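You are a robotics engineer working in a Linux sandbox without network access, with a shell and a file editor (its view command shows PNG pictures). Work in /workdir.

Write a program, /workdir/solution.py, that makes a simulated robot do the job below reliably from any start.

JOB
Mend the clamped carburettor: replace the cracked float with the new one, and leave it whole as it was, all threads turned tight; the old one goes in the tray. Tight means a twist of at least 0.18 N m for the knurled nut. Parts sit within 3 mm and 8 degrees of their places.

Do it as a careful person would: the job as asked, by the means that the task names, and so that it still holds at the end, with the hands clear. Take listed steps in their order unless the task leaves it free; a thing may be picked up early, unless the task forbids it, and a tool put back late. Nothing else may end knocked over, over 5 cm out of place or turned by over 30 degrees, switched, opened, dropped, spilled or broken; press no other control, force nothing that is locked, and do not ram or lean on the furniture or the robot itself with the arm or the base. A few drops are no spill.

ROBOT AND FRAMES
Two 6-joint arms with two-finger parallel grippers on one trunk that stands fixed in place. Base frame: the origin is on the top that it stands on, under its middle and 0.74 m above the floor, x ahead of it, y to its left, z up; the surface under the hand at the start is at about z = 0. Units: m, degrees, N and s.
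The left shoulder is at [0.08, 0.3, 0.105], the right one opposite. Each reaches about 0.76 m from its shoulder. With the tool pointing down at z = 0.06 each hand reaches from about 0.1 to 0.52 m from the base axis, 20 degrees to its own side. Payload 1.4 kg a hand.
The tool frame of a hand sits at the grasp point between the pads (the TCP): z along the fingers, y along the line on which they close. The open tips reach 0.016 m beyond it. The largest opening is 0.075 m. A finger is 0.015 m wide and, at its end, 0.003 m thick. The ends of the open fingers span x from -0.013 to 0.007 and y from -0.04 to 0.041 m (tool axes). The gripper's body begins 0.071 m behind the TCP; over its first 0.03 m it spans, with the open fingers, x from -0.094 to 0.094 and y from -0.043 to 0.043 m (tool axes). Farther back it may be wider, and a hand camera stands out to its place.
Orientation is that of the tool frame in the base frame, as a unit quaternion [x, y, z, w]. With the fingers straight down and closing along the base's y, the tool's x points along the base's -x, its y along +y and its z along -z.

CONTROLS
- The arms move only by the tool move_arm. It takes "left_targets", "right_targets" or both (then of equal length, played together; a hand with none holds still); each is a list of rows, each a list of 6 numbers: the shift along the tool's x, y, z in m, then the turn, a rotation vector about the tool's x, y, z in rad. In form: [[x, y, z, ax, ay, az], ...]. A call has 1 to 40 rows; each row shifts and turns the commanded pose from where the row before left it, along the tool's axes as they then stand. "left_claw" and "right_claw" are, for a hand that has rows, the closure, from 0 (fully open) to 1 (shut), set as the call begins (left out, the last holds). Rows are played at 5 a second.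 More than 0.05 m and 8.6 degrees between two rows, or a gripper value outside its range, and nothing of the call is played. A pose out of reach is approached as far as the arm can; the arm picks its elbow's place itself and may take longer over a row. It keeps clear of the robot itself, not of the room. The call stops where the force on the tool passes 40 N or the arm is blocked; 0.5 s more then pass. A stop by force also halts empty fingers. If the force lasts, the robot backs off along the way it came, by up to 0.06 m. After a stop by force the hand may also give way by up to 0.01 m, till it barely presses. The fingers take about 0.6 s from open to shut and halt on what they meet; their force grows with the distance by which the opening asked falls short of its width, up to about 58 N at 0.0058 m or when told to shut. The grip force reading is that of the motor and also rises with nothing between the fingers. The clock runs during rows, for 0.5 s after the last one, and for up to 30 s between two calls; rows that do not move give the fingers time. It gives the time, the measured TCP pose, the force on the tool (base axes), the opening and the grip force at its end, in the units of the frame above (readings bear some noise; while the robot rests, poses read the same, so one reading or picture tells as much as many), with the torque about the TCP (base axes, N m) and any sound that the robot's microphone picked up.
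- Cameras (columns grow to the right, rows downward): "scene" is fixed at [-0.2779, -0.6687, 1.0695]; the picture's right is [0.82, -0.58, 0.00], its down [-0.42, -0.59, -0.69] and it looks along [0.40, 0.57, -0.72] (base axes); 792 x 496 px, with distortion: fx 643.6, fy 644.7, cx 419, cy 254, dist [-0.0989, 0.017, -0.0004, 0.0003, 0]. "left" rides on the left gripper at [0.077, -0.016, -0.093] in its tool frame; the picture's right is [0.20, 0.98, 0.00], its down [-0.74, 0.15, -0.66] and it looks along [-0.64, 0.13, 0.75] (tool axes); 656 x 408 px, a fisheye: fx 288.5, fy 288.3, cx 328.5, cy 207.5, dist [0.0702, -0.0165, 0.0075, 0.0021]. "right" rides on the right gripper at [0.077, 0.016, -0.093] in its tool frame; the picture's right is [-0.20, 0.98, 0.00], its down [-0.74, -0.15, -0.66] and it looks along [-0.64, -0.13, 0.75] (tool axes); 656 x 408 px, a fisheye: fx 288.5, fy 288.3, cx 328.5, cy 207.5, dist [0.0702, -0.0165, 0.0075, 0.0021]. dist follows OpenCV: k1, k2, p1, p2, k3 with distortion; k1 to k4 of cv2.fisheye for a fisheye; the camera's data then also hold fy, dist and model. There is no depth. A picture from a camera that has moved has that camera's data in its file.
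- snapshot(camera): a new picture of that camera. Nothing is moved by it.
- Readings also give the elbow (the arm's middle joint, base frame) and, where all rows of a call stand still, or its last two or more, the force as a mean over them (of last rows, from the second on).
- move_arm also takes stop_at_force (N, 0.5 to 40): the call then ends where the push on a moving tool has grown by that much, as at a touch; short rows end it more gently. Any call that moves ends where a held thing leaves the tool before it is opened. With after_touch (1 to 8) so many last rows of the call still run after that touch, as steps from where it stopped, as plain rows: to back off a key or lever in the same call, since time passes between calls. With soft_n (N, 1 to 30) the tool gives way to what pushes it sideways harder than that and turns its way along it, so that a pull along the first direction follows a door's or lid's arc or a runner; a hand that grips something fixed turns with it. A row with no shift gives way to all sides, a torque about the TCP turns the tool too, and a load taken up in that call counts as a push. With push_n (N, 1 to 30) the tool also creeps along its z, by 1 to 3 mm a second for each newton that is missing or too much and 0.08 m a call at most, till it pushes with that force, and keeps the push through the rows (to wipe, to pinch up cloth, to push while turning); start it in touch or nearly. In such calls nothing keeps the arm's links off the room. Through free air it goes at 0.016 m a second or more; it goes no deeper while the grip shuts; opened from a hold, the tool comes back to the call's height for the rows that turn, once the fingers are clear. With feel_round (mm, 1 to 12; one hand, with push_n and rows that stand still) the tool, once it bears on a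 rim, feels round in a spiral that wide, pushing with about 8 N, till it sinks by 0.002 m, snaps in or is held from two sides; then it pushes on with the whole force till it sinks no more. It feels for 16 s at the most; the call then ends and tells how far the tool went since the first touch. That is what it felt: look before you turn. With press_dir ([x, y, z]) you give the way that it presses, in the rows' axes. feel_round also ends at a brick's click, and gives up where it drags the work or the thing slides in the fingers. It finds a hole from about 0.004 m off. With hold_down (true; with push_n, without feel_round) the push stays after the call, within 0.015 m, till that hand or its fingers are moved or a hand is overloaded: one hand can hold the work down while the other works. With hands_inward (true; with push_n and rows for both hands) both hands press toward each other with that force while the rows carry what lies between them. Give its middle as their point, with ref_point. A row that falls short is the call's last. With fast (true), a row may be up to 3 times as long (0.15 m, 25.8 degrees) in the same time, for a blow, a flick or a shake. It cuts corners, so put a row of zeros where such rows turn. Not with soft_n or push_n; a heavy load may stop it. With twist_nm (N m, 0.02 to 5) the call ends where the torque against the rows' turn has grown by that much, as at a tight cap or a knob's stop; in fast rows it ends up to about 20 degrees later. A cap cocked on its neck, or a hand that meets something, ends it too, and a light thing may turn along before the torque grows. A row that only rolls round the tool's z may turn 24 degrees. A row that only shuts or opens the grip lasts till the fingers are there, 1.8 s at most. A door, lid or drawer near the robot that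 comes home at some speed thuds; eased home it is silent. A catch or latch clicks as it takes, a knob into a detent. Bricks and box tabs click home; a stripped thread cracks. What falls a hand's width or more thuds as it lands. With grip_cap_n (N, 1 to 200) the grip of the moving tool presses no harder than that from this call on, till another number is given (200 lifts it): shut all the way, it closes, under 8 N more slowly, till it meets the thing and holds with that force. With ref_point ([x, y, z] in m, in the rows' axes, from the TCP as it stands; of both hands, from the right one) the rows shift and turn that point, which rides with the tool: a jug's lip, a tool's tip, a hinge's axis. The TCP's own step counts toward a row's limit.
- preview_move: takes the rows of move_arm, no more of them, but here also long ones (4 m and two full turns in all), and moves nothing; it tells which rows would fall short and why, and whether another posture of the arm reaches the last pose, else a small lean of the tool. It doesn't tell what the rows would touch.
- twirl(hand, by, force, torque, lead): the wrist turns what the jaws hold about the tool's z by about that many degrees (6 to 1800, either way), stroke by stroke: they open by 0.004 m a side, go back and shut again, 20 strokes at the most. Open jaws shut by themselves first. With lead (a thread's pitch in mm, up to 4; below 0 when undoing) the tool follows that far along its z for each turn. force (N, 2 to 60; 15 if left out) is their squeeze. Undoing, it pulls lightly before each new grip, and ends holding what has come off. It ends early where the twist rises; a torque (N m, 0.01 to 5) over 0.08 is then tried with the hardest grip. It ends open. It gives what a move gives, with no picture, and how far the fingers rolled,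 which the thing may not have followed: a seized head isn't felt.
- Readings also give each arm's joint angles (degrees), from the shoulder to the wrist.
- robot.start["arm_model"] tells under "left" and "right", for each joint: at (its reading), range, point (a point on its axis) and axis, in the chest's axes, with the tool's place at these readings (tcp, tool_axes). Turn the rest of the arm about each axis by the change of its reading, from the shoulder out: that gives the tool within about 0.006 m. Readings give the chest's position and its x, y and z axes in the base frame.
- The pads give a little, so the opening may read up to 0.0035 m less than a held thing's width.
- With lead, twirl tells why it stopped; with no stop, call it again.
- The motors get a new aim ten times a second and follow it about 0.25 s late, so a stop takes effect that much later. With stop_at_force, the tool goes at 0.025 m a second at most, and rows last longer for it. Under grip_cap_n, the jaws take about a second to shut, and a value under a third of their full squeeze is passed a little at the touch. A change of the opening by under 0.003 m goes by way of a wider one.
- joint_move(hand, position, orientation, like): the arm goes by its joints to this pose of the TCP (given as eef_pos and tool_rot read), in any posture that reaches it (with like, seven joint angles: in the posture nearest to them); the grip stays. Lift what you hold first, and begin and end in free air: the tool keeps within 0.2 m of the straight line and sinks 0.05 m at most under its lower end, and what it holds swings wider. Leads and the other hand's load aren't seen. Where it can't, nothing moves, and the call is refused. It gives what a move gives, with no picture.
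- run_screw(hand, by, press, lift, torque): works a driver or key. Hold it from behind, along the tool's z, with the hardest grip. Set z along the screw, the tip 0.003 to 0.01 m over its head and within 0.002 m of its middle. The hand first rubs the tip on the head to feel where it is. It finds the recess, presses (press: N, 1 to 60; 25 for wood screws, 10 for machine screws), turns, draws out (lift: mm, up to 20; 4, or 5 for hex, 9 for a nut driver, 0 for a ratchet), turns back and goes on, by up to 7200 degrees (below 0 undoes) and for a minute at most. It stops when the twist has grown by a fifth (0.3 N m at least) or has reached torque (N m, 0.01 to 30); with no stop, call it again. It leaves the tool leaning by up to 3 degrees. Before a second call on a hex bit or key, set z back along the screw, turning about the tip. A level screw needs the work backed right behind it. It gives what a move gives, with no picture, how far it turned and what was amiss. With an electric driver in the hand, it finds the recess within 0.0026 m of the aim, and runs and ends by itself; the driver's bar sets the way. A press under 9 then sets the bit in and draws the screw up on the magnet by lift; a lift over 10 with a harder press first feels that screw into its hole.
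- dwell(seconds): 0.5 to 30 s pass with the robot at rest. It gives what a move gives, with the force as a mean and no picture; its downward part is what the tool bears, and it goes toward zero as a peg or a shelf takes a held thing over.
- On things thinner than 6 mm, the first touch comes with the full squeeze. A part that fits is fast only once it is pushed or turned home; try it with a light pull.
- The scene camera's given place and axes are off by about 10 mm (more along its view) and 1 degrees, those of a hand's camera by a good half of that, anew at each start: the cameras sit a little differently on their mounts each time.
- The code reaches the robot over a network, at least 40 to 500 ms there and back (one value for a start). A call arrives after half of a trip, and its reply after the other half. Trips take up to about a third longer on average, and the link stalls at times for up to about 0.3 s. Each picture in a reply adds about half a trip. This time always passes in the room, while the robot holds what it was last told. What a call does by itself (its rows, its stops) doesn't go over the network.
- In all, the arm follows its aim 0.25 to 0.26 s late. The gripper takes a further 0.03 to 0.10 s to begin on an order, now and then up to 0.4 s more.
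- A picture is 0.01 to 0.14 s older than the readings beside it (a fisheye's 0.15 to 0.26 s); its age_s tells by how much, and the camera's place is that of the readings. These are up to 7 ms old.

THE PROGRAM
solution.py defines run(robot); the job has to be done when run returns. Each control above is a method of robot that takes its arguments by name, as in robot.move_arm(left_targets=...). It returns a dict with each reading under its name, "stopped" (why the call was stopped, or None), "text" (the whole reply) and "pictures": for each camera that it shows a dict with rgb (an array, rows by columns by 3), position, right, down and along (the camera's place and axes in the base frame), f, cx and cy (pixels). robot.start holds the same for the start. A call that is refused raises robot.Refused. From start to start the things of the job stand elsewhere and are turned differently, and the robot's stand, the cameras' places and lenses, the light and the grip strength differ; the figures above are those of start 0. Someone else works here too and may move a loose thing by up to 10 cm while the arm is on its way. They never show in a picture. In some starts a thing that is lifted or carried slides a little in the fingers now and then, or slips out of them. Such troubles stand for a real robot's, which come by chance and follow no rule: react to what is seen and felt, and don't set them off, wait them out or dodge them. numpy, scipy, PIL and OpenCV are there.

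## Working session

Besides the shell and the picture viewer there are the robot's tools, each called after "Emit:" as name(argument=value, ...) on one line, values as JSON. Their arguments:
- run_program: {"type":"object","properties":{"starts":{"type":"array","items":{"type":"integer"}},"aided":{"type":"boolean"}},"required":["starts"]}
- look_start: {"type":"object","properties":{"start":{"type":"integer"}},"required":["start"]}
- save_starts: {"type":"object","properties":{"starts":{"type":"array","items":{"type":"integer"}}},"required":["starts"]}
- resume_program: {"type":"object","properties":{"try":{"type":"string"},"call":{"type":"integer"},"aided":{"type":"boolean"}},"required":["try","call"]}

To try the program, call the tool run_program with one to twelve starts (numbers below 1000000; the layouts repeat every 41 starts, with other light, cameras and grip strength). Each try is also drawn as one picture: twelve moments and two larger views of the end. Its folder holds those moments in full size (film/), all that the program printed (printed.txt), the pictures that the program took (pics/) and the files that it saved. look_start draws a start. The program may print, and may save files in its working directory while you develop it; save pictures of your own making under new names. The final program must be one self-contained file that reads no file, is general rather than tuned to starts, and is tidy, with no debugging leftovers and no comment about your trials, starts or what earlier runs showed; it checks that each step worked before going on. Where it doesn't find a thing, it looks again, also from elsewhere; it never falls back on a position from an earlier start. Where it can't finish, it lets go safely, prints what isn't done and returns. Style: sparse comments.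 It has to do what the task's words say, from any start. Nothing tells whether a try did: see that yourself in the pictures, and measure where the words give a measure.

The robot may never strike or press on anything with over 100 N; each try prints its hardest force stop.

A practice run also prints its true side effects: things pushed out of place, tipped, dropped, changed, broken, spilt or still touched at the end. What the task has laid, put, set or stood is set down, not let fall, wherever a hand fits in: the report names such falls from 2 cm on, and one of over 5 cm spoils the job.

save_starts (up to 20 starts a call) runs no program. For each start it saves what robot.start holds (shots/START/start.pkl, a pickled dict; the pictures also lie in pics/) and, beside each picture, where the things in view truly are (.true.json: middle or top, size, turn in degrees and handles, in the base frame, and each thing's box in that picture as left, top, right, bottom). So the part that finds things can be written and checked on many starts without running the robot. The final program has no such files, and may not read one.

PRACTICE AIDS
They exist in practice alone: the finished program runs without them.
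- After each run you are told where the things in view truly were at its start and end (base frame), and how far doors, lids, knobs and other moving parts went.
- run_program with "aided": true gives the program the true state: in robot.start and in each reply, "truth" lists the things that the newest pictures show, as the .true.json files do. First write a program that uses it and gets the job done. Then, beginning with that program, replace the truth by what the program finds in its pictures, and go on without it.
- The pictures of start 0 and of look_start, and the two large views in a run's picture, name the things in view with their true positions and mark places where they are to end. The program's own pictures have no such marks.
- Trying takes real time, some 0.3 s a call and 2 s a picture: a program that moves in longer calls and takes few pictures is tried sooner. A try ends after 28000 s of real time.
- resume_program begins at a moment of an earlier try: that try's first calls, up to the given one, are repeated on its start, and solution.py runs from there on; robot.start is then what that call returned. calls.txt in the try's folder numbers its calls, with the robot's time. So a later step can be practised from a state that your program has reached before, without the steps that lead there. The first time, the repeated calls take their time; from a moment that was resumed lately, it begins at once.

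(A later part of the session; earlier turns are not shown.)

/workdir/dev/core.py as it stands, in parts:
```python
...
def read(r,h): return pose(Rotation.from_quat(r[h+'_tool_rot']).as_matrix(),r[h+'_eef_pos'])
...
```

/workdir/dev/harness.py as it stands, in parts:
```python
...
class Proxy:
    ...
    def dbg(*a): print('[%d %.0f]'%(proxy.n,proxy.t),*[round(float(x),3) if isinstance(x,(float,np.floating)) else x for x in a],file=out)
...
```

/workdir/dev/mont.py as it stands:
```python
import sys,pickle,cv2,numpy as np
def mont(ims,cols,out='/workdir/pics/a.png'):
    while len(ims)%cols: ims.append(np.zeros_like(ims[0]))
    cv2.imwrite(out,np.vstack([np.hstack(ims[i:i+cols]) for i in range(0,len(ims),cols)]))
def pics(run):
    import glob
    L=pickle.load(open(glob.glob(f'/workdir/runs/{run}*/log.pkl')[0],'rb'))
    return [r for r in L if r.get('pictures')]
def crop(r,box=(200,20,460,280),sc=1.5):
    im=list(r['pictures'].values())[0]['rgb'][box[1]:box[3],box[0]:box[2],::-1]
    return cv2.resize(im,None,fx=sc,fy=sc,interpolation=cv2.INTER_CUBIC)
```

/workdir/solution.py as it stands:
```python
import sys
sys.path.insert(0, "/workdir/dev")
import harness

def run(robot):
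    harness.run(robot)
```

```bash
cd /workdir; cat src/g_job.py src/h_job.py
```

```text
# ---------------------------------------------------------------- handling

SQUEEZE = 20


class Handler(Bench):
    """Taking parts up and setting them down."""

    def holding(self, arm, xy, z, yaw):
        """Tool pose that puts the load's underside at a place."""
        return upright(xy, z, yaw) @ inv(arm.grip)

    def carb_stance(self, arm):
        return self.stance(arm, self.carb[:2, 3], (0.09, 0.138), 'carburettor')

    def carb_arms(self):
        """The arms that can work on the carburettor, the better one first."""
        ranked = sorted(self.arms, key=lambda a: self.carb_stance(a)[0] + 3 * dist(self.carb[:3, 3], a.chain.base))
        return ranked[:1] + [arm for arm in ranked[1:] if self.carb_stance(arm)[0] < 1.5]

    def table_arms(self, xy, thing, limit=1.5):
        """The arms that can work at a place on the bench, the better one first."""
        costs = [(self.stance(arm, xy, (0.02, 0.055), thing)[0], dist(xy, arm.chain.base), arm) for arm in self.arms]
        costs.sort(key=lambda c: c[0] + 10 * c[1])
        return [costs[0][2]] + [arm for cost, _, arm in costs[1:] if cost < limit]

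    def grasp(self, arm, part, where, yaw):
        """Come down over a part that stands at a true pose, and close on it."""
        goal = down(where[:2, 3], where[2, 3] + part.hold, yaw)
        above = shifted(goal, UP * (part.height - part.hold + TIP + 4 * MM))
        near = shifted(goal, UP * 8 * MM)
        arm.follow(line(arm.tool, above, 0.012) + line(above, near, 6 * MM), opening=2 * part.radius + 0.028)
        dbg('near', part.name, 'miss', (arm.tool - near)[:3, 3] * 1000)
        arm.follow(line(near, shifted(goal, 0.5 * np.clip((near - arm.tool)[:3, 3], -5 * MM, 5 * MM)), 4 * MM))
        dbg('grasp', part.name, 'miss', (arm.tool - goal)[:3, 3] * 1000)
        if arm.tool[2, 3] - goal[2, 3] > 7 * MM or not arm.shut(part, SQUEEZE):
            arm.release()
            arm.glide(shifted(above, UP * 0.015), 0.012, free=False)
            raise Setback(f'the fingers missed the {part.name}')
        grip = inv(arm.tool) @ upright(where[:2, 3], where[2, 3], yaw)
        grip[:3, :3] = rot([0, rotvec(grip[:3, :3] @ np.diag([-1.0, 1, -1]))[1], 0]) @ np.diag([-1.0, 1, -1])
        grip[1, 3] = 0
        arm.load, arm.grip = part, grip

    def take_off(self, arm, part):
        xy, yaw = self.carb[:2, 3], self.carb_stance(arm)[1]
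        self.travel(arm, down(xy, 0.145, yaw))
        self.gauge(self.sight(arm), part)
        self.grasp(arm, part, upright(xy, part.seat + part.lift), yaw)
        self.mounted.pop()
        arm.glide(self.holding(arm, xy, STUD_TOP + 0.012, yaw), 5 * MM)
        self.sight(arm)

    def pick(self, arm, part):
        if arm.side not in self.sighted:
            self.travel(arm, self.vantage(arm, self.carb[:2, 3]))
            self.sight(arm)
        self.travel(arm, self.vantage(arm, part.place, 0))
        found = self.spot_part(self.cover_fixtures(arm.look()), part, part.place, 0.13)
        if found is None:
            self.seek(part)
            raise Setback(f'the {part.name} was not where it had been')
        part.place = found[:2, 3]
        if arm not in self.table_arms(part.place, part, 4):
            raise Setback(f'the {part.name} is out of the {arm.side} hand\'s reach')
        yaw = self.stance(arm, part.place, (0.02, 0.055), part)[1]
        self.travel(arm, down(part.place, part.height + TIP + 0.025, yaw))
        found = self.spot_part(arm.look(), part, part.place, 0.02)
        if found is None:
            raise Setback(f'the {part.name} has been moved')
        self.grasp(arm, part, found, yaw)
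        part.place = None

    def lower(self, arm, xy, floor, yaw):
        """Lower the load till it stands; False if something holds it up well above the floor."""
        poses = line(arm.tool, self.holding(arm, xy, floor + 0.012, yaw), 0.015)
        for depth in (-9 * MM, -16 * MM, -23 * MM):
            goal = self.holding(arm, xy, floor + depth, yaw)
            arm.follow(poses + line(poses[-1] if poses else arm.tool, goal, 3 * MM), free=False)
            height, poses = arm.carried[2, 3] - floor, []
            dbg('lower', depth, 'height', height * 1000, arm.force)
            if height - depth > (3 * MM if arm.force[2] > 3 else 7 * MM):
                break
        short = arm.short
        arm.relax()
        return height < 0.015 and not short

    def park(self, arm, arms):
        """Set the load down on the bench, where these arms can reach it."""
        part = arm.load
        for _ in range(3):
            xy = self.free_spot(part, arms)
            yaw = self.stance(arm, xy, (part.hold, 0.06), part)[1]
            dbg('park', part.name, xy, yaw / DEG)
            self.travel(arm, down(xy, HIGH, yaw))
            view = self.cover_fixtures(arm.look())
            self.check_grip(arm, view)
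            if self.bare(view, xy, part.radius + 0.018):
                break
            self.taken.append(xy)
        if not self.lower(arm, xy, 0, yaw):
            self.taken.append(xy)
            raise Setback(f'something lies where the {part.name} was to stand')
        part.place = arm.carried[:2, 3]
        arm.release()

    def obtain(self, part, arms):
        """Get a part into the hand of one of these arms, passing it over the bench if need be."""
        for _ in range(6):
            arm = next((arm for arm in self.arms if arm.load is part), None)
            if arm in arms:
                return arm
            if arm:
                self.park(arm, [arm, arms[0]])
                continue
            if part.place is None and part not in self.mounted:
                self.seek(part)
            able = self.carb_arms() if part in self.mounted else self.table_arms(part.place, part)
            arm = next((arm for arm in able if arm in arms), able[0])
            (self.take_off if part in self.mounted else self.pick)(arm, part)
        raise GiveUp(f'the {part.name} cannot be brought within reach')

    def align(self, arm, z, yaw):
        """Bring the load over the stud from a little higher up; gives the point that was aimed at."""
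        xy = self.carb[:2, 3]
        aim = xy.copy()
        for again in (True, True, False):
            high = self.holding(arm, aim, z + 8 * MM, yaw)
            arm.follow(line(arm.tool, high, 4 * MM) + line(high, self.holding(arm, aim, z, yaw), 2.7 * MM))
            miss = arm.carried[:2, 3] - xy
            dbg('align', miss * 1000, (arm.carried[2, 3] - z) * 1000)
            if np.linalg.norm(miss) < 1.1 * MM or not again:
                return aim
            aim -= 0.4 * miss

    def circle(self, arm, z, yaw):
        """Feel for the hole in a spiral, bearing lightly on the stud."""
        turns = np.linspace(0, 1, 25)[1:]
        ring = (1 + 3.5 * turns) * MM * np.exp(6j * np.pi * turns)
        points = self.carb[:2, 3] + np.r_[np.c_[ring.real, ring.imag], np.zeros((2, 2))]
        arm.follow([self.holding(arm, xy, z, yaw) for xy in points], free=False)

    def put_on(self, part, entry):
        """Slide a part down over the stud; entry is its height where its hole meets the stud's top."""
        arm = self.obtain(part, self.carb_arms())
        xy, yaw = self.carb[:2, 3], self.carb_stance(arm)[1]
        self.travel(arm, self.holding(arm, xy, STUD_TOP + 0.014, yaw))
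        self.sight(arm)
        if entry < STUD_TOP - 0.01:
            arm.glide(self.holding(arm, xy, entry + 0.02, yaw))
            self.sight(arm)
        aim = self.align(arm, entry + 5 * MM, yaw)
        arm.glide(self.holding(arm, aim, entry - 9 * MM, yaw), 2.5 * MM, free=False)
        dbg('entry', (arm.carried[:3, 3] - [*xy, 0]) * 1000, arm.force)
        if arm.carried[2, 3] > entry - 4.5 * MM:
            self.circle(arm, entry - 9 * MM, yaw)
            dbg('circled', (arm.carried[:3, 3] - [*xy, 0]) * 1000, arm.force)
        if arm.carried[2, 3] < entry - 4.5 * MM:
            arm.glide(self.holding(arm, xy, part.seat - 6 * MM, yaw), 4 * MM, free=False)
        dbg('seat', (arm.carried[:3, 3] - [*xy, 0]) * 1000, arm.force)
        if arm.carried[2, 3] > part.seat + 4 * MM:
            raise Setback(f'the {part.name} does not go down over the stud')
        arm.relax()
        arm.release()
        part.lift = 0.0
        self.mounted.append(part)


# ---------------------------------------------------------------- the job

HARD = 45
STROKE = 200 * DEG
ADVANCE = 1 * MM * STROKE / (2 * np.pi)
THREAD = 6 * MM
NUT_GAP = 0.043
TWIST = 0.34


class Job(Handler):

    def __init__(self, robot):
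        super().__init__(robot)
        self.idle_twists = [0.06]

    def reach_nut(self, arm, turn):
        """Measure the nut's height, and bring the open fingers round it."""
        xy, nut = self.carb[:2, 3], self.nut
        yaw = arm.chain.bearing(xy) + turn
        self.travel(arm, down(xy, HIGH, yaw))
        self.gauge(self.sight(arm), nut)
        arm.glide(down(xy, nut.seat + nut.lift + nut.hold + MM, yaw), 4 * MM, opening=NUT_GAP)

    def pinch_nut(self, arm, squeeze):
        if not arm.shut(self.nut, squeeze):
            raise Setback('the fingers missed the nut')

    def strokes(self, arm, way, squeezes, **options):
        """Turn the nut (way +1 screws it on); after each stroke, yields whether it went all the way."""
        nut = self.nut
        for squeeze in squeezes:
            self.pinch_nut(arm, squeeze)
            sag = np.clip(nut.seat + nut.lift + nut.hold - arm.tool[2, 3], -3 * MM, 3 * MM)
            start = shifted(arm.command, UP * (0.6 * sag - way * ADVANCE))
            whole = arm.roll(way * STROKE, **options)
            dbg('stroke', way, 'lift', nut.lift * 1000, 'sag', sag * 1000, arm.force, arm.torque, (arm.tool - self.carb)[:2, 3] * 1000)
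            nut.lift = np.clip(nut.lift - way * ADVANCE, 0, THREAD)
            yield whole
            back = [rolled(start, way * STROKE * share) for share in (1, 1, 1, 0.5, 0, 0)]
            if arm.astray or not arm.play(back, opening=NUT_GAP):
                raise Setback('the hand was held up at the nut')

    def comes_up(self, arm):
        """Pull lightly on the nut, and tell whether it follows."""
        z = arm.tool[2, 3]
        arm.glide(shifted(arm.tool, UP * 0.011), 3 * MM, free=False)
        dbg('pull', (arm.tool[2, 3] - z) * 1000, arm.force)
        return arm.tool[2, 3] - z > 3 * MM and arm.force[2] > -5

    def free_nut(self, arm):
        nut = self.nut
        self.reach_nut(arm, -STROKE / 2)
        for whole in self.strokes(arm, -1, [HARD] + [30] * 14):
            z = arm.tool[2, 3]
            if whole and nut.lift > THREAD - 1.3 * ADVANCE and self.comes_up(arm):
                break
        else:
            raise Setback('the nut has not come off')
        arm.load, arm.grip = self.mounted.pop(), pose(np.diag([-1.0, 1, -1]), UP * (z - nut.seat - nut.lift))
        arm.glide(shifted(arm.tool, UP * 0.012), 4 * MM)
        self.sight(arm)

    def start_nut(self, arm):
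        """Set the nut on the stud and give it its first turn."""
        xy, nut = self.carb[:2, 3], self.nut
        yaw = arm.chain.bearing(xy) + STROKE / 2
        self.travel(arm, self.holding(arm, xy, STUD_TOP + 0.014, yaw))
        self.sight(arm)
        aim = self.align(arm, STUD_TOP + 5 * MM, yaw)
        arm.glide(self.holding(arm, aim, STUD_TOP - 6 * MM, yaw), 2.5 * MM, free=False)
        dbg('nut down', (arm.carried[:3, 3] - [*xy, 0]) * 1000, arm.force)
        arm.play([rolled(arm.command, STROKE * k / 20) for k in range(1, 21)], twist_nm=0.2)
        if self.comes_up(arm):
            raise Setback('the thread did not catch')
        arm.relax()
        arm.release()
        nut.lift = THREAD - ADVANCE
        self.mounted.append(nut)

    def run_down(self, arm):
        """Screw the nut on with a light grip, which slips before the thread can come to harm."""
        count = int(np.ceil(self.nut.lift / ADVANCE)) + 1
        for done, whole in enumerate(self.strokes(arm, 1, [SQUEEZE] * count, twist_nm=0.16), 1):
            if not whole or done == count:
                return arm.release()
            if self.nut.lift > MM:
                self.idle_twists.append(arm.torque[2])

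    def tighten(self, arm):
        """Turn on in small steps till three readings running show the twist, over what a free nut takes."""
        self.pinch_nut(arm, HARD)
        idle, turned, readings = max(np.median(self.idle_twists), 0.04), 0, []
        while len(readings) < 3:
            twist = arm.torque[2] - idle
            dbg('tighten', turned / DEG, twist, idle, (arm.chain.solve(arm.command, arm.q, limited=False) - arm.q)[5] / DEG)
            readings = readings + [twist] if np.mean(readings + [twist]) > TWIST else []
            step = 0 if readings else np.clip((TWIST - twist) / 0.03, 2, 6) * DEG
            turned += step
            if turned > 100 * DEG or not arm.roll(step):
                raise Setback('the nut has not come tight')
        arm.release()
        print(f'The nut took a twist of {np.mean(readings):.2f} N m.')

    def unscrew(self):
        arm = self.carb_arms()[0]
        if self.nut in self.mounted:
            self.free_nut(arm)
        self.park(self.obtain(self.nut, [arm]), [arm])

    def lift_cup(self):
        arms = self.carb_arms()[:1]
        self.park(self.obtain(self.cup, arms), arms)

    def scrapped(self, arm):
        """Look whether the cracked float lies in the tray."""
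        view = self.find_tray(arm)
        found = view and self.spot_part(view, self.old, self.tray[:2, 3], 0.045)
        return found is not None and self.in_tray(found[:2, 3])

    def scrap(self):
        if self.tray is None:
            self.seek_tray()
        if self.old.place is not None and self.in_tray(self.old.place):
            arm = self.table_arms(self.tray[:2, 3], 'tray')[0]
            self.travel(arm, self.vantage(arm, self.tray[:2, 3]))
            if self.scrapped(arm):
                return
        arm = self.obtain(self.old, self.table_arms(self.tray[:2, 3], 'tray'))
        for z in (0.13, 0.085, 0.085):
            xy = self.tray[:2, 3]
            if arm not in self.table_arms(xy, 'tray', 4):
                raise Setback(f'the tray is out of the {arm.side} hand\'s reach')
            yaw = self.stance(arm, xy, (0.025, 0.06), 'tray')[1]
            self.travel(arm, down(xy, z, yaw))
            if not self.find_tray(arm):
                self.seek_tray()
                raise Setback('the tray was not where it had been')
            if z < 0.1 and dist(xy, self.tray[:3, 3]) < 0.02:
                break
        if not self.lower(arm, self.tray[:2, 3], self.tray[2, 3] + TRAY_FLOOR, yaw):
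            raise Setback('the float does not go into the tray')
        arm.release()
        self.old.place = arm.tool[:2, 3]
        arm.glide(down(xy, 0.11, yaw), 0.015)
        if not self.scrapped(arm):
            raise Setback('the cracked float is not seen in the tray')

    def fit(self, part, entry):
        if part not in self.mounted or part.lift > 3 * MM:
            self.put_on(part, entry)
        arm = self.nearest_hand()
        self.travel(arm, down(self.carb[:2, 3], 0.145, self.carb_stance(arm)[1]))
        self.gauge(self.sight(arm), part)
        if part.lift > 3 * MM:
            raise Setback(f'the {part.name} does not sit on its seat')

    def nearest_hand(self):
        return min(self.carb_arms(), key=lambda arm: dist(self.carb[:3, 3], arm.tool[:3, 3]))

    def fit_float(self):
        self.fit(self.new, STUD_TOP)

    def fit_cup(self):
        self.fit(self.cup, STUD_TOP - 0.0325)

    def screw_on(self):
        nut = self.nut
        if nut not in self.mounted:
            self.start_nut(self.obtain(nut, self.carb_arms()))
        arm = self.nearest_hand()
        self.reach_nut(arm, STROKE / 2)
        before = nut.lift
        self.run_down(arm)
        self.reach_nut(arm, 40 * DEG)
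        if nut.lift > 1.5 * MM:
            if nut.lift > before - ADVANCE:
                self.free_nut(arm)
            raise Setback('the nut has not run down')
        self.tighten(arm)

    def check(self):
        arm = self.nearest_hand()
        self.travel(arm, down(self.carb[:2, 3], HIGH, self.carb_stance(arm)[1]))
        view = self.sight(arm)
        if not all(self.gauge(view, part) and part.lift < 2 * MM for part in (self.cup, self.nut)):
            print('The cup or the nut does not look seated.')
        self.withdraw(self.arms)

    def let_go(self):
        """Open the fingers where they are shut on no load."""
        for arm in self.arms:
            if arm.closed and not arm.load:
                arm.release()

    def abandon(self):
        """Set down what is held, and take the hands away."""
        self.let_go()
        for arm in self.arms:
            if arm.load:
                self.park(arm, [arm])
        self.withdraw(self.arms)


STEPS = [('find the carburettor', Job.survey), ('unscrew the nut', Job.unscrew), ('lift off the cup', Job.lift_cup),
         ('put the cracked float in the tray', Job.scrap), ('fit the new float', Job.fit_float),
         ('fit the cup', Job.fit_cup), ('screw the nut tight', Job.screw_on), ('check the work', Job.check)]


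def attempt(job, step):
    for _ in range(8):
        try:
            job.let_go()
            return step(job)
        except (Setback, job.robot.Refused) as setback:
            print(f'Trying again: {setback}.')
    raise GiveUp('too many tries went wrong')


def run(robot):
    job = Job(robot)
    for done, (_, step) in enumerate(STEPS):
        try:
            attempt(job, step)
        except GiveUp as reason:
            print(f'Stopped: {reason}. Not done: ' + '; '.join(name for name, _ in STEPS[done:]) + '.')
            with suppress(GiveUp):
                attempt(job, Job.abandon)
            return
    print('Done.')
```

```bash
cd /workdir; cat > dev/final.sh <<'E'
#!/bin/bash
# clean self-contained solution.py
cd /workdir; cat src/[a-z]_*.py | grep -v -E '^\s*dbg(_view|_follow|_held)?\(' > solution.py
python -c "import ast;ast.parse(open('solution.py').read())"; grep -n dbg solution.py; python -m pyflakes solution.py 2>&1 | head -20; wc solution.py
E
chmod +x dev/final.sh; dev/final.sh; cat runs/018_start10/dbg.txt | cut -c1-220 | sed -n 1,140p
```

```text
python3.13: No module named pyflakes
 1351  7685 61763 solution.py
[0 0] camera left 0.939 [-4.18 -1.46  6.44 -8.98 -1.34  1.18]
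[0 0] camera right 0.932 [ 2.88 -1.42  8.36 -6.55 -0.01 -4.15]
[0 0] ===== find the carburettor real 0
[0 0] leaflet 0.768 [0.32 0.23] -90.0
[0 0] tray 0.576 [ 0.18 -0.17] plates [(np.float32(0.88), array([ 0.22, -0.01])), (np.float32(0.66), array([0.21, 0.01])), (np.float32(0.53), array([ 0.27, -0.06]))]
[3 7] leaflet 0.663 [0.32 0.23] -90.0
[3 7] tray 0.68 [ 0.2 -0.2] plates [(np.float32(0.34), array([ 0.34, -0.24])), (np.float32(0.33), array([0.07, 0.12])), (np.float32(0.3), array([ 0.32, -0.27]))]
[5 13]   truth new[246, 175, 0] float[232, 8, 66] knurl[232, 8, 99] tray[185, -180, 0]
[5 13] plate 0.872 [ 0.24 -0.01] 135.0
[5 13] carb fit 3 0.76 [0.72 0.53 0.88] 323
[5 13] carb fit 3 0.77 [0.76 0.53 0.89] 323
[5 13] carb [0.24 0.  ] 132.611 [ 0.    0.02 -0.08 -0.43 -1.51  0.  ]
[5 13] leaflet 0.688 [0.33 0.24] -90.0
[5 13] tray 0.599 [ 0.2  -0.16] plates [(np.float32(0.87), array([0.24, 0.01])), (np.float32(0.54), array([ 0.28, -0.04])), (np.float32(0.5), array([ 0.21, -0.  ]))]
[5 13] leaflet 0.645 [0.34 0.25] -90.0
[5 13] tray 0.649 [ 0.2  -0.17] plates [(np.float32(0.34), array([ 0.36, -0.23])), (np.float32(0.33), array([0.08, 0.14])), (np.float32(0.3), array([ 0.33, -0.25]))]
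[5 13] new float 0.986 [0.25 0.18]
[5 13] == checkpoint 1
[5 13] ===== unscrew the nut real 19
[8 28]   truth new[246, 175, 0] float[232, 8, 66] knurl[232, 8, 99] tray[185, -180, 0]
[8 28] plate 0.778 [ 0.22 -0.01] 127.5
[8 28] carb fit 3 0.65 [0.11 0.4  0.99] 382
[8 28] carb fit 3 0.9 [0.99 0.68 0.98] 385
[8 28] sight left moved [10.25  6.01 -0.02] offsets [-0.53  2.89 -3.13  3.53  2.99 -0.13]
[8 28] gauge nut 0.824 74 [-0.01 -0.   -0.38] 0.824
[10 33] shut nut 0.025
[11 36] stroke -1 lift -0.377 sag 1.541 [1.7 0.3 1.9] [-0.36 -0.19 -0.05] [-1.29 -0.61]
[13 41] shut nut 0.026
[14 44] stroke -1 lift 0.179 sag 1.896 [-0.6 -1.3  1.8] [-0.23 -0.21 -0.02] [-3.55 -2.49]
[16 49] shut nut 0.025
[17 52] stroke -1 lift 0.735 sag 2.089 [-0.4 -1.5  0.5] [-0.43 -0.19 -0.09] [-1.91 -0.98]
[19 57] shut nut 0.025
[20 60] stroke -1 lift 1.29 sag 0.066 [-0.1  0.   0.9] [-0.26 -0.21 -0.06] [-2.28 -1.32]
[22 65] shut nut 0.025
[23 68] stroke -1 lift 1.846 sag 1.193 [ 0.8 -0.3  0.8] [-0.37 -0.17 -0.06] [-1.89 -0.9 ]
[25 73] shut nut 0.025
[26 76] stroke -1 lift 2.401 sag -0.448 [ 0.4 -0.2  1.7] [-0.29 -0.19 -0.02] [-2.29 -1.49]
[28 81] shut nut 0.025
[29 84] stroke -1 lift 2.957 sag 0.269 [ 0.9 -1.5  0.1] [-0.37 -0.21 -0.07] [-1.14 -0.66]
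[31 89] shut nut 0.025
[32 92] stroke -1 lift 3.512 sag -1.02 [ 1.5 -0.9  1.1] [-0.24 -0.15 -0.05] [-1.6  -1.18]
[34 97] shut nut 0.025
[35 100] stroke -1 lift 4.068 sag 0.732 [ 1.4 -0.1  1.9] [-0.36 -0.22 -0.04] [-1.63 -0.96]
[37 105] shut nut 0.025
[38 108] stroke -1 lift 4.623 sag -0.018 [ 0.5 -1.5  2.5] [-0.28 -0.22 -0.01] [-2.02 -1.28]
[40 113] shut nut 0.025
[41 116] stroke -1 lift 5.179 sag -0.155 [ 0.3 -1.   2.2] [-0.38 -0.19 -0.05] [-2.11 -1.29]
[42 118] pull -0.032 [-3.8  2.9 -8.9]
[44 123] shut nut 0.025
[45 126] stroke -1 lift 5.735 sag 0.403 [ 2.  -1.4  0.9] [ 0.08 -0.01 -0.04] [-3.52  0.86]
[46 128] pull 10.662 [-1.   1.5 -0.5]
[48 130]   truth new[246, 175, 0] float[232, 8, 66] knurl[231, 11, 128]T4 tray[185, -180, 0]
[48 130] grip nut [0.95] [-4.66  0.16 20.5 ] [ 4.66  0.16 -1.47  0.12  6.35 -0.  ]
[48 130] carb fit 2 0.87 [0.25 0.75 0.99] 325
[48 130] sight left moved [-0.02 -2.8   1.61] offsets [-0.54  3.68 -4.41  4.3   2.37  0.04]
[48 130]   HELD ERR nut tool axes [ 1.09 -0.87 -1.04]
[48 130] park nut [0.14 0.12] -65.984
[49 133] REPLY move_arm stopped in row 13 (left hand): the held thing left the tool; the commanded pose is now the measured one {'heard': 'thud'} widths 0.001 0.075
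[49 133] >>> Trying again: the nut slipped from the fingers.
[55 148]   truth new[246, 175, 0] float[232, 8, 66] knurl[177, 51, -3]T35 tray[185, -180, 0]
[55 148] spot nut 0.69 [0.69] 35 [182.69  44.98   7.58] 0.686
[55 148] spot nut 0.5 [0.62] 34 [255.45 174.29   5.14] 0.618
[55 148] spot nut 0.42 [0.92] 13 [233.01  65.1   -6.22] 0.0
[57 152]   truth new[246, 175, 0] float[232, 8, 66] knurl[177, 51, -3]T35 tray[185, -180, 0]
[57 152] spot nut 0.66 [0.55] 66 [186.82  65.37 -15.74] 0.545
[58 154] near nut miss [-3.72 -9.87 16.77]
[59 156] grasp nut miss [-3.72 -9.77 24.37]
[61 159] >>> Trying again: the fingers missed the nut.
[63 162]   truth new[246, 175, 0] float[232, 8, 66] knurl[177, 51, -3]T35 tray[185, -180, 0]
[63 162] spot nut 0.8 [0.63] 38 [180.68  45.09   5.41] 0.632
[63 162] spot nut 0.49 [0.64] 33 [261.1  187.11  -9.7 ] 0.636
[63 162] spot nut 0.46 [0.85] 13 [178.26  15.42  -5.81] 0.0
[63 162] spot nut 0.42 [0.71] 14 [236.07 -53.69  11.03] 0.0
[63 162] >>> Trying again: the nut is out of the right hand's reach.
[66 174]   truth new[246, 175, 0] float[232, 8, 66] knurl[177, 51, -3]T35 tray[185, -180, 0]
[66 174] spot nut 0.7 [0.4] 48 [267.76 179.03 -10.7 ] 0.396
[66 174] spot nut 0.57 [1.] 28 [179.65  44.31  10.82] 1.0
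[68 177]   truth new[246, 175, 0] float[232, 8, 66] knurl[177, 51, -3]T35 tray[185, -180, 0]
[68 177] spot nut 0.54 [0.69] 61 [184.95  40.18  -1.27] 0.689
[69 180] near nut miss [-3.85  3.41 16.72]
[70 181] grasp nut miss [-3.34  3.21 23.57]
[72 183] >>> Trying again: the fingers missed the nut.
[74 187]   truth new[246, 175, 0] float[232, 8, 66] knurl[177, 51, -3]T35 tray[185, -180, 0]
[74 187] spot nut 0.66 [0.4] 47 [270.43 180.24 -18.79] 0.404
[74 187] spot nut 0.57 [1.] 30 [177.71  45.5   15.81] 1.0
[76 190]   truth new[246, 175, 0] float[232, 8, 66] knurl[177, 51, -3]T35 tray[185, -180, 0]
[76 190] spot nut 0.48 [0.68] 75 [184.11  40.35   1.56] 0.68
[77 192] near nut miss [-5.72  6.05 14.54]
[78 194] grasp nut miss [-5.32  6.17 21.93]
[80 196] >>> Trying again: the fingers missed the nut.
[82 200]   truth new[246, 175, 0] float[232, 8, 66] knurl[177, 51, -3]T35 tray[185, -180, 0]
[82 200] spot nut 0.72 [0.43] 47 [271.34 179.53 -19.62] 0.426
[82 200] spot nut 0.57 [0.97] 29 [177.31  45.    16.15] 0.966
[84 204]   truth new[246, 175, 0] float[232, 8, 66] knurl[177, 51, -3]T35 tray[185, -180, 0]
[84 204] spot nut 0.46 [0.72] 74 [184.27  40.22   1.43] 0.716
[85 205] near nut miss [-5.77  4.18 14.23]
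[86 207] grasp nut miss [-5.86  3.87 21.69]
[88 209] >>> Trying again: the fingers missed the nut.
[90 213]   truth new[246, 175, 0] float[232, 8, 66] knurl[177, 51, -3]T35 tray[185, -180, 0]
[90 213] spot nut 0.72 [0.39] 49 [266.23 178.33 -12.04] 0.388
[90 213] spot nut 0.57 [0.97] 30 [176.58  44.78  15.87] 0.967
[90 213] >>> Trying again: the nut is out of the left hand's reach.
[93 224]   truth new[246, 175, 0] float[232, 8, 66] knurl[177, 51, -3]T35 tray[185, -180, 0]
[93 224] spot nut 0.69 [0.69] 35 [183.32  48.13   0.99] 0.686
[93 224] spot nut 0.49 [0.62] 34 [257.78 178.45  -0.07] 0.618
[95 228]   truth new[246, 175, 0] float[232, 8, 66] knurl[177, 51, -3]T35 tray[185, -180, 0]
[95 228] spot nut 0.65 [0.52] 67 [185.74  65.98 -16.34] 0.522
[95 228] >>> Trying again: the nut has been moved.
[95 228] >>> GAVE UP too many tries went wrong
```

```bash
cd /workdir; cat dev/t13.py; cat dev/core.py; cat dev/ed.py; ls dev; ls runs/018_start10 runs/018_start10/pics | head -60
```

```text
from core import *
import sys
# t13.py run:call ... -> montage of raw pictures
ims=[]
for a in sys.argv[1:]:
    run,n=a.split(':'); L=[e for e in load(run+'*' if False else run) if e['run'].endswith(run.split('_')[1]) and e['n']==int(n)]
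    v=view_of(L[0]); im=draw(v,[],1); im=cv2.resize(im,(656,408)); cv2.putText(im,a,(5,20),0,.6,(0,0,255),2); ims.append(im)
while len(ims)%2: ims.append(ims[0]*0)
cv2.imwrite('/tmp/m.png',np.vstack([np.hstack(ims[i:i+2]) for i in range(0,len(ims),2)]))
import glob as _g
for _f in sorted(_g.glob('/workdir/src/[a-z]_*.py')): exec(compile(open(_f).read(),_f,'exec'))
import pickle, json
np.set_printoptions(precision=2,suppress=True,linewidth=170)
def dbg(*a): print(*a)
def read(r,h): return pose(Rotation.from_quat(r[h+'_tool_rot']).as_matrix(),r[h+'_eef_pos'])
def draw(v,items,sc=2,gamma=.8):
    im=cv2.resize((255*(v.rgb[:,:,::-1]/255.)**gamma).astype(np.uint8),None,fx=sc,fy=sc,interpolation=cv2.INTER_CUBIC)
    for uv,col in items:
        for u in uv: cv2.circle(im,tuple(np.round((u+.5)*sc-.5).astype(int)),1,col,-1)
    return im
def fitpts(f): return np.vstack([f.view.pixels(f.T,e[0]) for e in f.visible()])
def around(im,uv,sc,half):
    c=((uv.min(0)+uv.max(0))/2*sc).astype(int); im=cv2.copyMakeBorder(im,half,half,half,half,0)
    c=np.clip(c,0,[im.shape[1]-2*half,im.shape[0]-2*half])
    return im[c[1]:c[1]+2*half,c[0]:c[0]+2*half].copy()
from mont import mont, pics, crop
def dbg_view(*a): pass
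dbg_follow=dbg_held=dbg_view
def load(run):
    out=[]
    for f in sorted(_g.glob(f'/workdir/runs/{run}*/log.pkl')):
        for e in pickle.load(open(f,'rb')):
            if 'picture' in e: e['run']=f.split('/')[-2]; out.append(e)
    return out
def view_of(e):
    v=View(dict(e['picture'],rgb=cv2.imdecode(e['picture']['rgb'],1)))
    if e['kind']=='hand': v.T=e['tool']@e['camera']; cover_fingers(v,inv(e['camera']),e['width'])
    return v
def sub(f,a,b):
    f='/workdir/src/'+f; s=open(f).read(); assert s.count(a)==1,(f,s.count(a),a); open(f,'w').write(s.replace(a,b))
def cut(f,a,b,new):
    "replace from marker a up to (not including) marker b"
    f='/workdir/src/'+f; s=open(f).read(); assert s.count(a)==1,(f,s.count(a),a); i=s.index(a); j=s.index(b,i+1) if b else len(s); open(f,'w').write(s[:i]+new+s[j:])
__pycache__
a1.py
an2.py
an3.py
build.sh
built.py
core.py
dev1.py
dims.py
e2.py
e3.py
ed.py
final.sh
fing.pkl
fing2.pkl
fingers.py
fingers2.py
harness.py
kin0.py
m1.py
mont.py
shapes0.py
st.py
state.pkl
state2.pkl
t1.py
t10.py
t11.py
t12.py
t13.py
t14.py
t15.py
t16.py
t17.py
t18.py
t2.py
t3.py
t4.py
t5.py
t6.py
t7.py
t8.py
t9.py
vis0.py
x1.py
x2.py
x3.py
runs/018_start10:
calls.txt
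ck1.pkl
dbg.txt
film
film.png
follows.pkl
log.pkl
pics
printed.txt
solution.py

runs/018_start10/pics:
000_left.json
000_left.png
000_right.json
000_right.png
000_scene.json
000_scene.png
004_scene.json
004_scene.png
007_right.json
007_right.png
012_left.json
012_left.png
065_left.json
065_left.png
074_right.json
074_right.png
077_right.json
077_right.png
084_right.json
084_right.png
088_left.json
088_left.png
090_left.json
090_left.png
097_left.json
097_left.png
099_left.json
099_left.png
106_left.json
106_left.png
108_left.json
108_left.png
115_left.json
115_left.png
119_right.json
119_right.png
121_right.json
121_right.png
```

Emit:
run_program(starts=[60,61])

```text
start 60: the program ran to its end; ended at 441 s after 190 calls; force stops 0; side effects: none; picture: runs/019_start60/film.png
truly, at the start (base frame, m): clamped carburettor middle [0.249, 0.025, 0.053], turned -88.0 degrees; new float middle [0.21, 0.14, 0.011], turned 69.0 degrees; float cup middle [0.249, 0.025, 0.083], turned -88.0 degrees; knurled nut middle [0.249, 0.025, 0.107], turned -88.0 degrees; scrap top [0.178, -0.12, 0.004], turned -100.0 degrees; idle screw middle [0.483, -0.252, 0.079], turned to 180.0 degrees (shut 0.0, open 540.0); choke knob middle [0.448, -0.218, 0.054], slid to 0.0 (shut 0.0, open 0.013); throttle lever middle [0.47, -0.243, 0.047], turned to -0.0 degrees (shut 0.0, open 75.0); carburettor leaflet middle [0.416, 0.369, 0.133], turned -75.0 degrees; stripped carburettor middle [0.493, -0.208, 0.046], turned -70.0 degrees; oily cotton waste middle [0.367, -0.134, 0.016]; float pin middle [0.553, -0.324, 0.001], turned -37.0 degrees; jet needle middle [0.57, -0.289, 0.001], turned -44.0 degrees; big screwdriver middle [0.307, -0.361, 0.013], turned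 33.0 degrees; fallen leaf middle [0.484, -0.452, 0.001], turned -120.0 degrees; float bowl middle [0.572, -0.396, 0.02], turned -48.0 degrees
truly, at the end (base frame, m): clamped carburettor middle [0.249, 0.025, 0.053], turned -88.0 degrees; float cup middle [0.248, 0.026, 0.083], turned -90.0 degrees; knurled nut middle [0.249, 0.025, 0.107], turned 13.0 degrees; cracked float middle [0.182, -0.115, 0.015], turned -77.0 degrees; scrap top [0.178, -0.12, 0.004], turned -100.0 degrees; big screwdriver middle [0.307, -0.361, 0.013], turned 33.0 degrees; pebble middle [0.212, 0.547, 0.002], turned -40.0 degrees; sweet wrapper middle [0.233, 0.559, 0.0], its own corners [[0.211, 0.556, 0.0], [0.249, 0.545, 0.0], [0.255, 0.562, 0.0], [0.216, 0.574, 0.0]], 100% lying open; carburettor leaflet middle [0.416, 0.369, 0.133], turned -75.0 degrees; tray middle [0.178, -0.12, 0.012], turned -100.0 degrees; fallen leaf middle [0.484, -0.452, 0.001], turned -120.0 degrees; choke knob middle [0.448, -0.218, 0.054], slid to 0.0 (shut 0.0, open 0.013); idle screw middle [0.483, -0.252, 0.079], turned to 180.0 degrees (shut 0.0, open 540.0); throttle lever middle [0.47, -0.243, 0.047], turned to -0.0 degrees (shut 0.0, open 75.0); oily cotton waste middle [0.367, -0.134, 0.016]; pilot jet middle [0.495, -0.215, 0.083], turned -70.0 degrees
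truly, parts that move: idle screw turns from 0 (shut) to 540 (open) degrees: 180 at the start, 180 to 180 on the way, 180 at the end; choke knob slides from 0 (shut) to 13 (open) mm: 0 at the start, 0 to 0 on the way, 0 at the end; throttle lever turns from 0 (shut) to 75 (open) degrees: -0 at the start, -0 to -0 on the way, -0 at the end
The nut took a twist of 0.35 N m.
Done.

start 61: the program ran to its end; ended at 539 s after 213 calls; force stops 0; side effects: none; picture: runs/019_start61/film.png
truly, at the start (base frame, m): clamped carburettor middle [0.146, 0.043, 0.053], turned -58.0 degrees; new float middle [0.248, 0.197, 0.011], turned -26.0 degrees; float cup middle [0.146, 0.043, 0.083], turned -58.0 degrees; knurled nut middle [0.146, 0.043, 0.107], turned -58.0 degrees; scrap top [0.178, -0.145, 0.004], turned -84.0 degrees; idle screw middle [0.483, -0.252, 0.079], turned to 180.0 degrees (shut 0.0, open 540.0); choke knob middle [0.448, -0.218, 0.054], slid to 0.0 (shut 0.0, open 0.013); throttle lever middle [0.47, -0.243, 0.047], turned to -0.0 degrees (shut 0.0, open 75.0); carburettor leaflet middle [0.429, 0.351, 0.133], turned -89.0 degrees; stripped carburettor middle [0.493, -0.208, 0.046], turned -70.0 degrees; oily cotton waste middle [0.367, -0.134, 0.016]; float pin middle [0.553, -0.324, 0.001], turned -37.0 degrees; jet needle middle [0.57, -0.289, 0.001], turned -44.0 degrees; big screwdriver middle [0.307, -0.361, 0.013], turned 33.0 degrees; fallen leaf middle [0.484, -0.452, 0.001], turned -120.0 degrees; float bowl middle [0.572, -0.396, 0.02], turned -48.0 degrees
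truly, at the end (base frame, m): clamped carburettor middle [0.146, 0.043, 0.053], turned -58.0 degrees; float cup middle [0.145, 0.043, 0.083], turned -71.0 degrees; knurled nut middle [0.146, 0.043, 0.107], turned 116.0 degrees; cracked float middle [0.182, -0.146, 0.015], turned -2.0 degrees; scrap top [0.178, -0.145, 0.004], turned -84.0 degrees; big screwdriver middle [0.307, -0.361, 0.013], turned 33.0 degrees; tray middle [0.178, -0.145, 0.012], turned -84.0 degrees; carburettor leaflet middle [0.252, 0.71, 0.136], turned -107.0 degrees; choke knob middle [0.448, -0.218, 0.054], slid to 0.0 (shut 0.0, open 0.013); idle screw middle [0.483, -0.252, 0.079], turned to 180.0 degrees (shut 0.0, open 540.0); throttle lever middle [0.47, -0.243, 0.047], turned to -0.0 degrees (shut 0.0, open 75.0); fallen leaf middle [0.484, -0.452, 0.001], turned -120.0 degrees; oily cotton waste middle [0.367, -0.134, 0.016]; pilot jet middle [0.495, -0.215, 0.083], turned -70.0 degrees; stripped carburettor middle [0.493, -0.208, 0.046], turned -70.0 degrees; fallen leaf middle [0.02, 0.73, 0.002], turned 153.0 degrees
truly, parts that move: idle screw turns from 0 (shut) to 540 (open) degrees: 180 at the start, 180 to 180 on the way, 180 at the end; choke knob slides from 0 (shut) to 13 (open) mm: 0 at the start, 0 to 0 on the way, 0 at the end; throttle lever turns from 0 (shut) to 75 (open) degrees: -0 at the start, -0 to -0 on the way, -0 at the end
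Trying again: the new float was not where it had been.
Trying again: the thread did not catch.
Trying again: the thread did not catch.
The nut took a twist of 0.41 N m.
Done.
```

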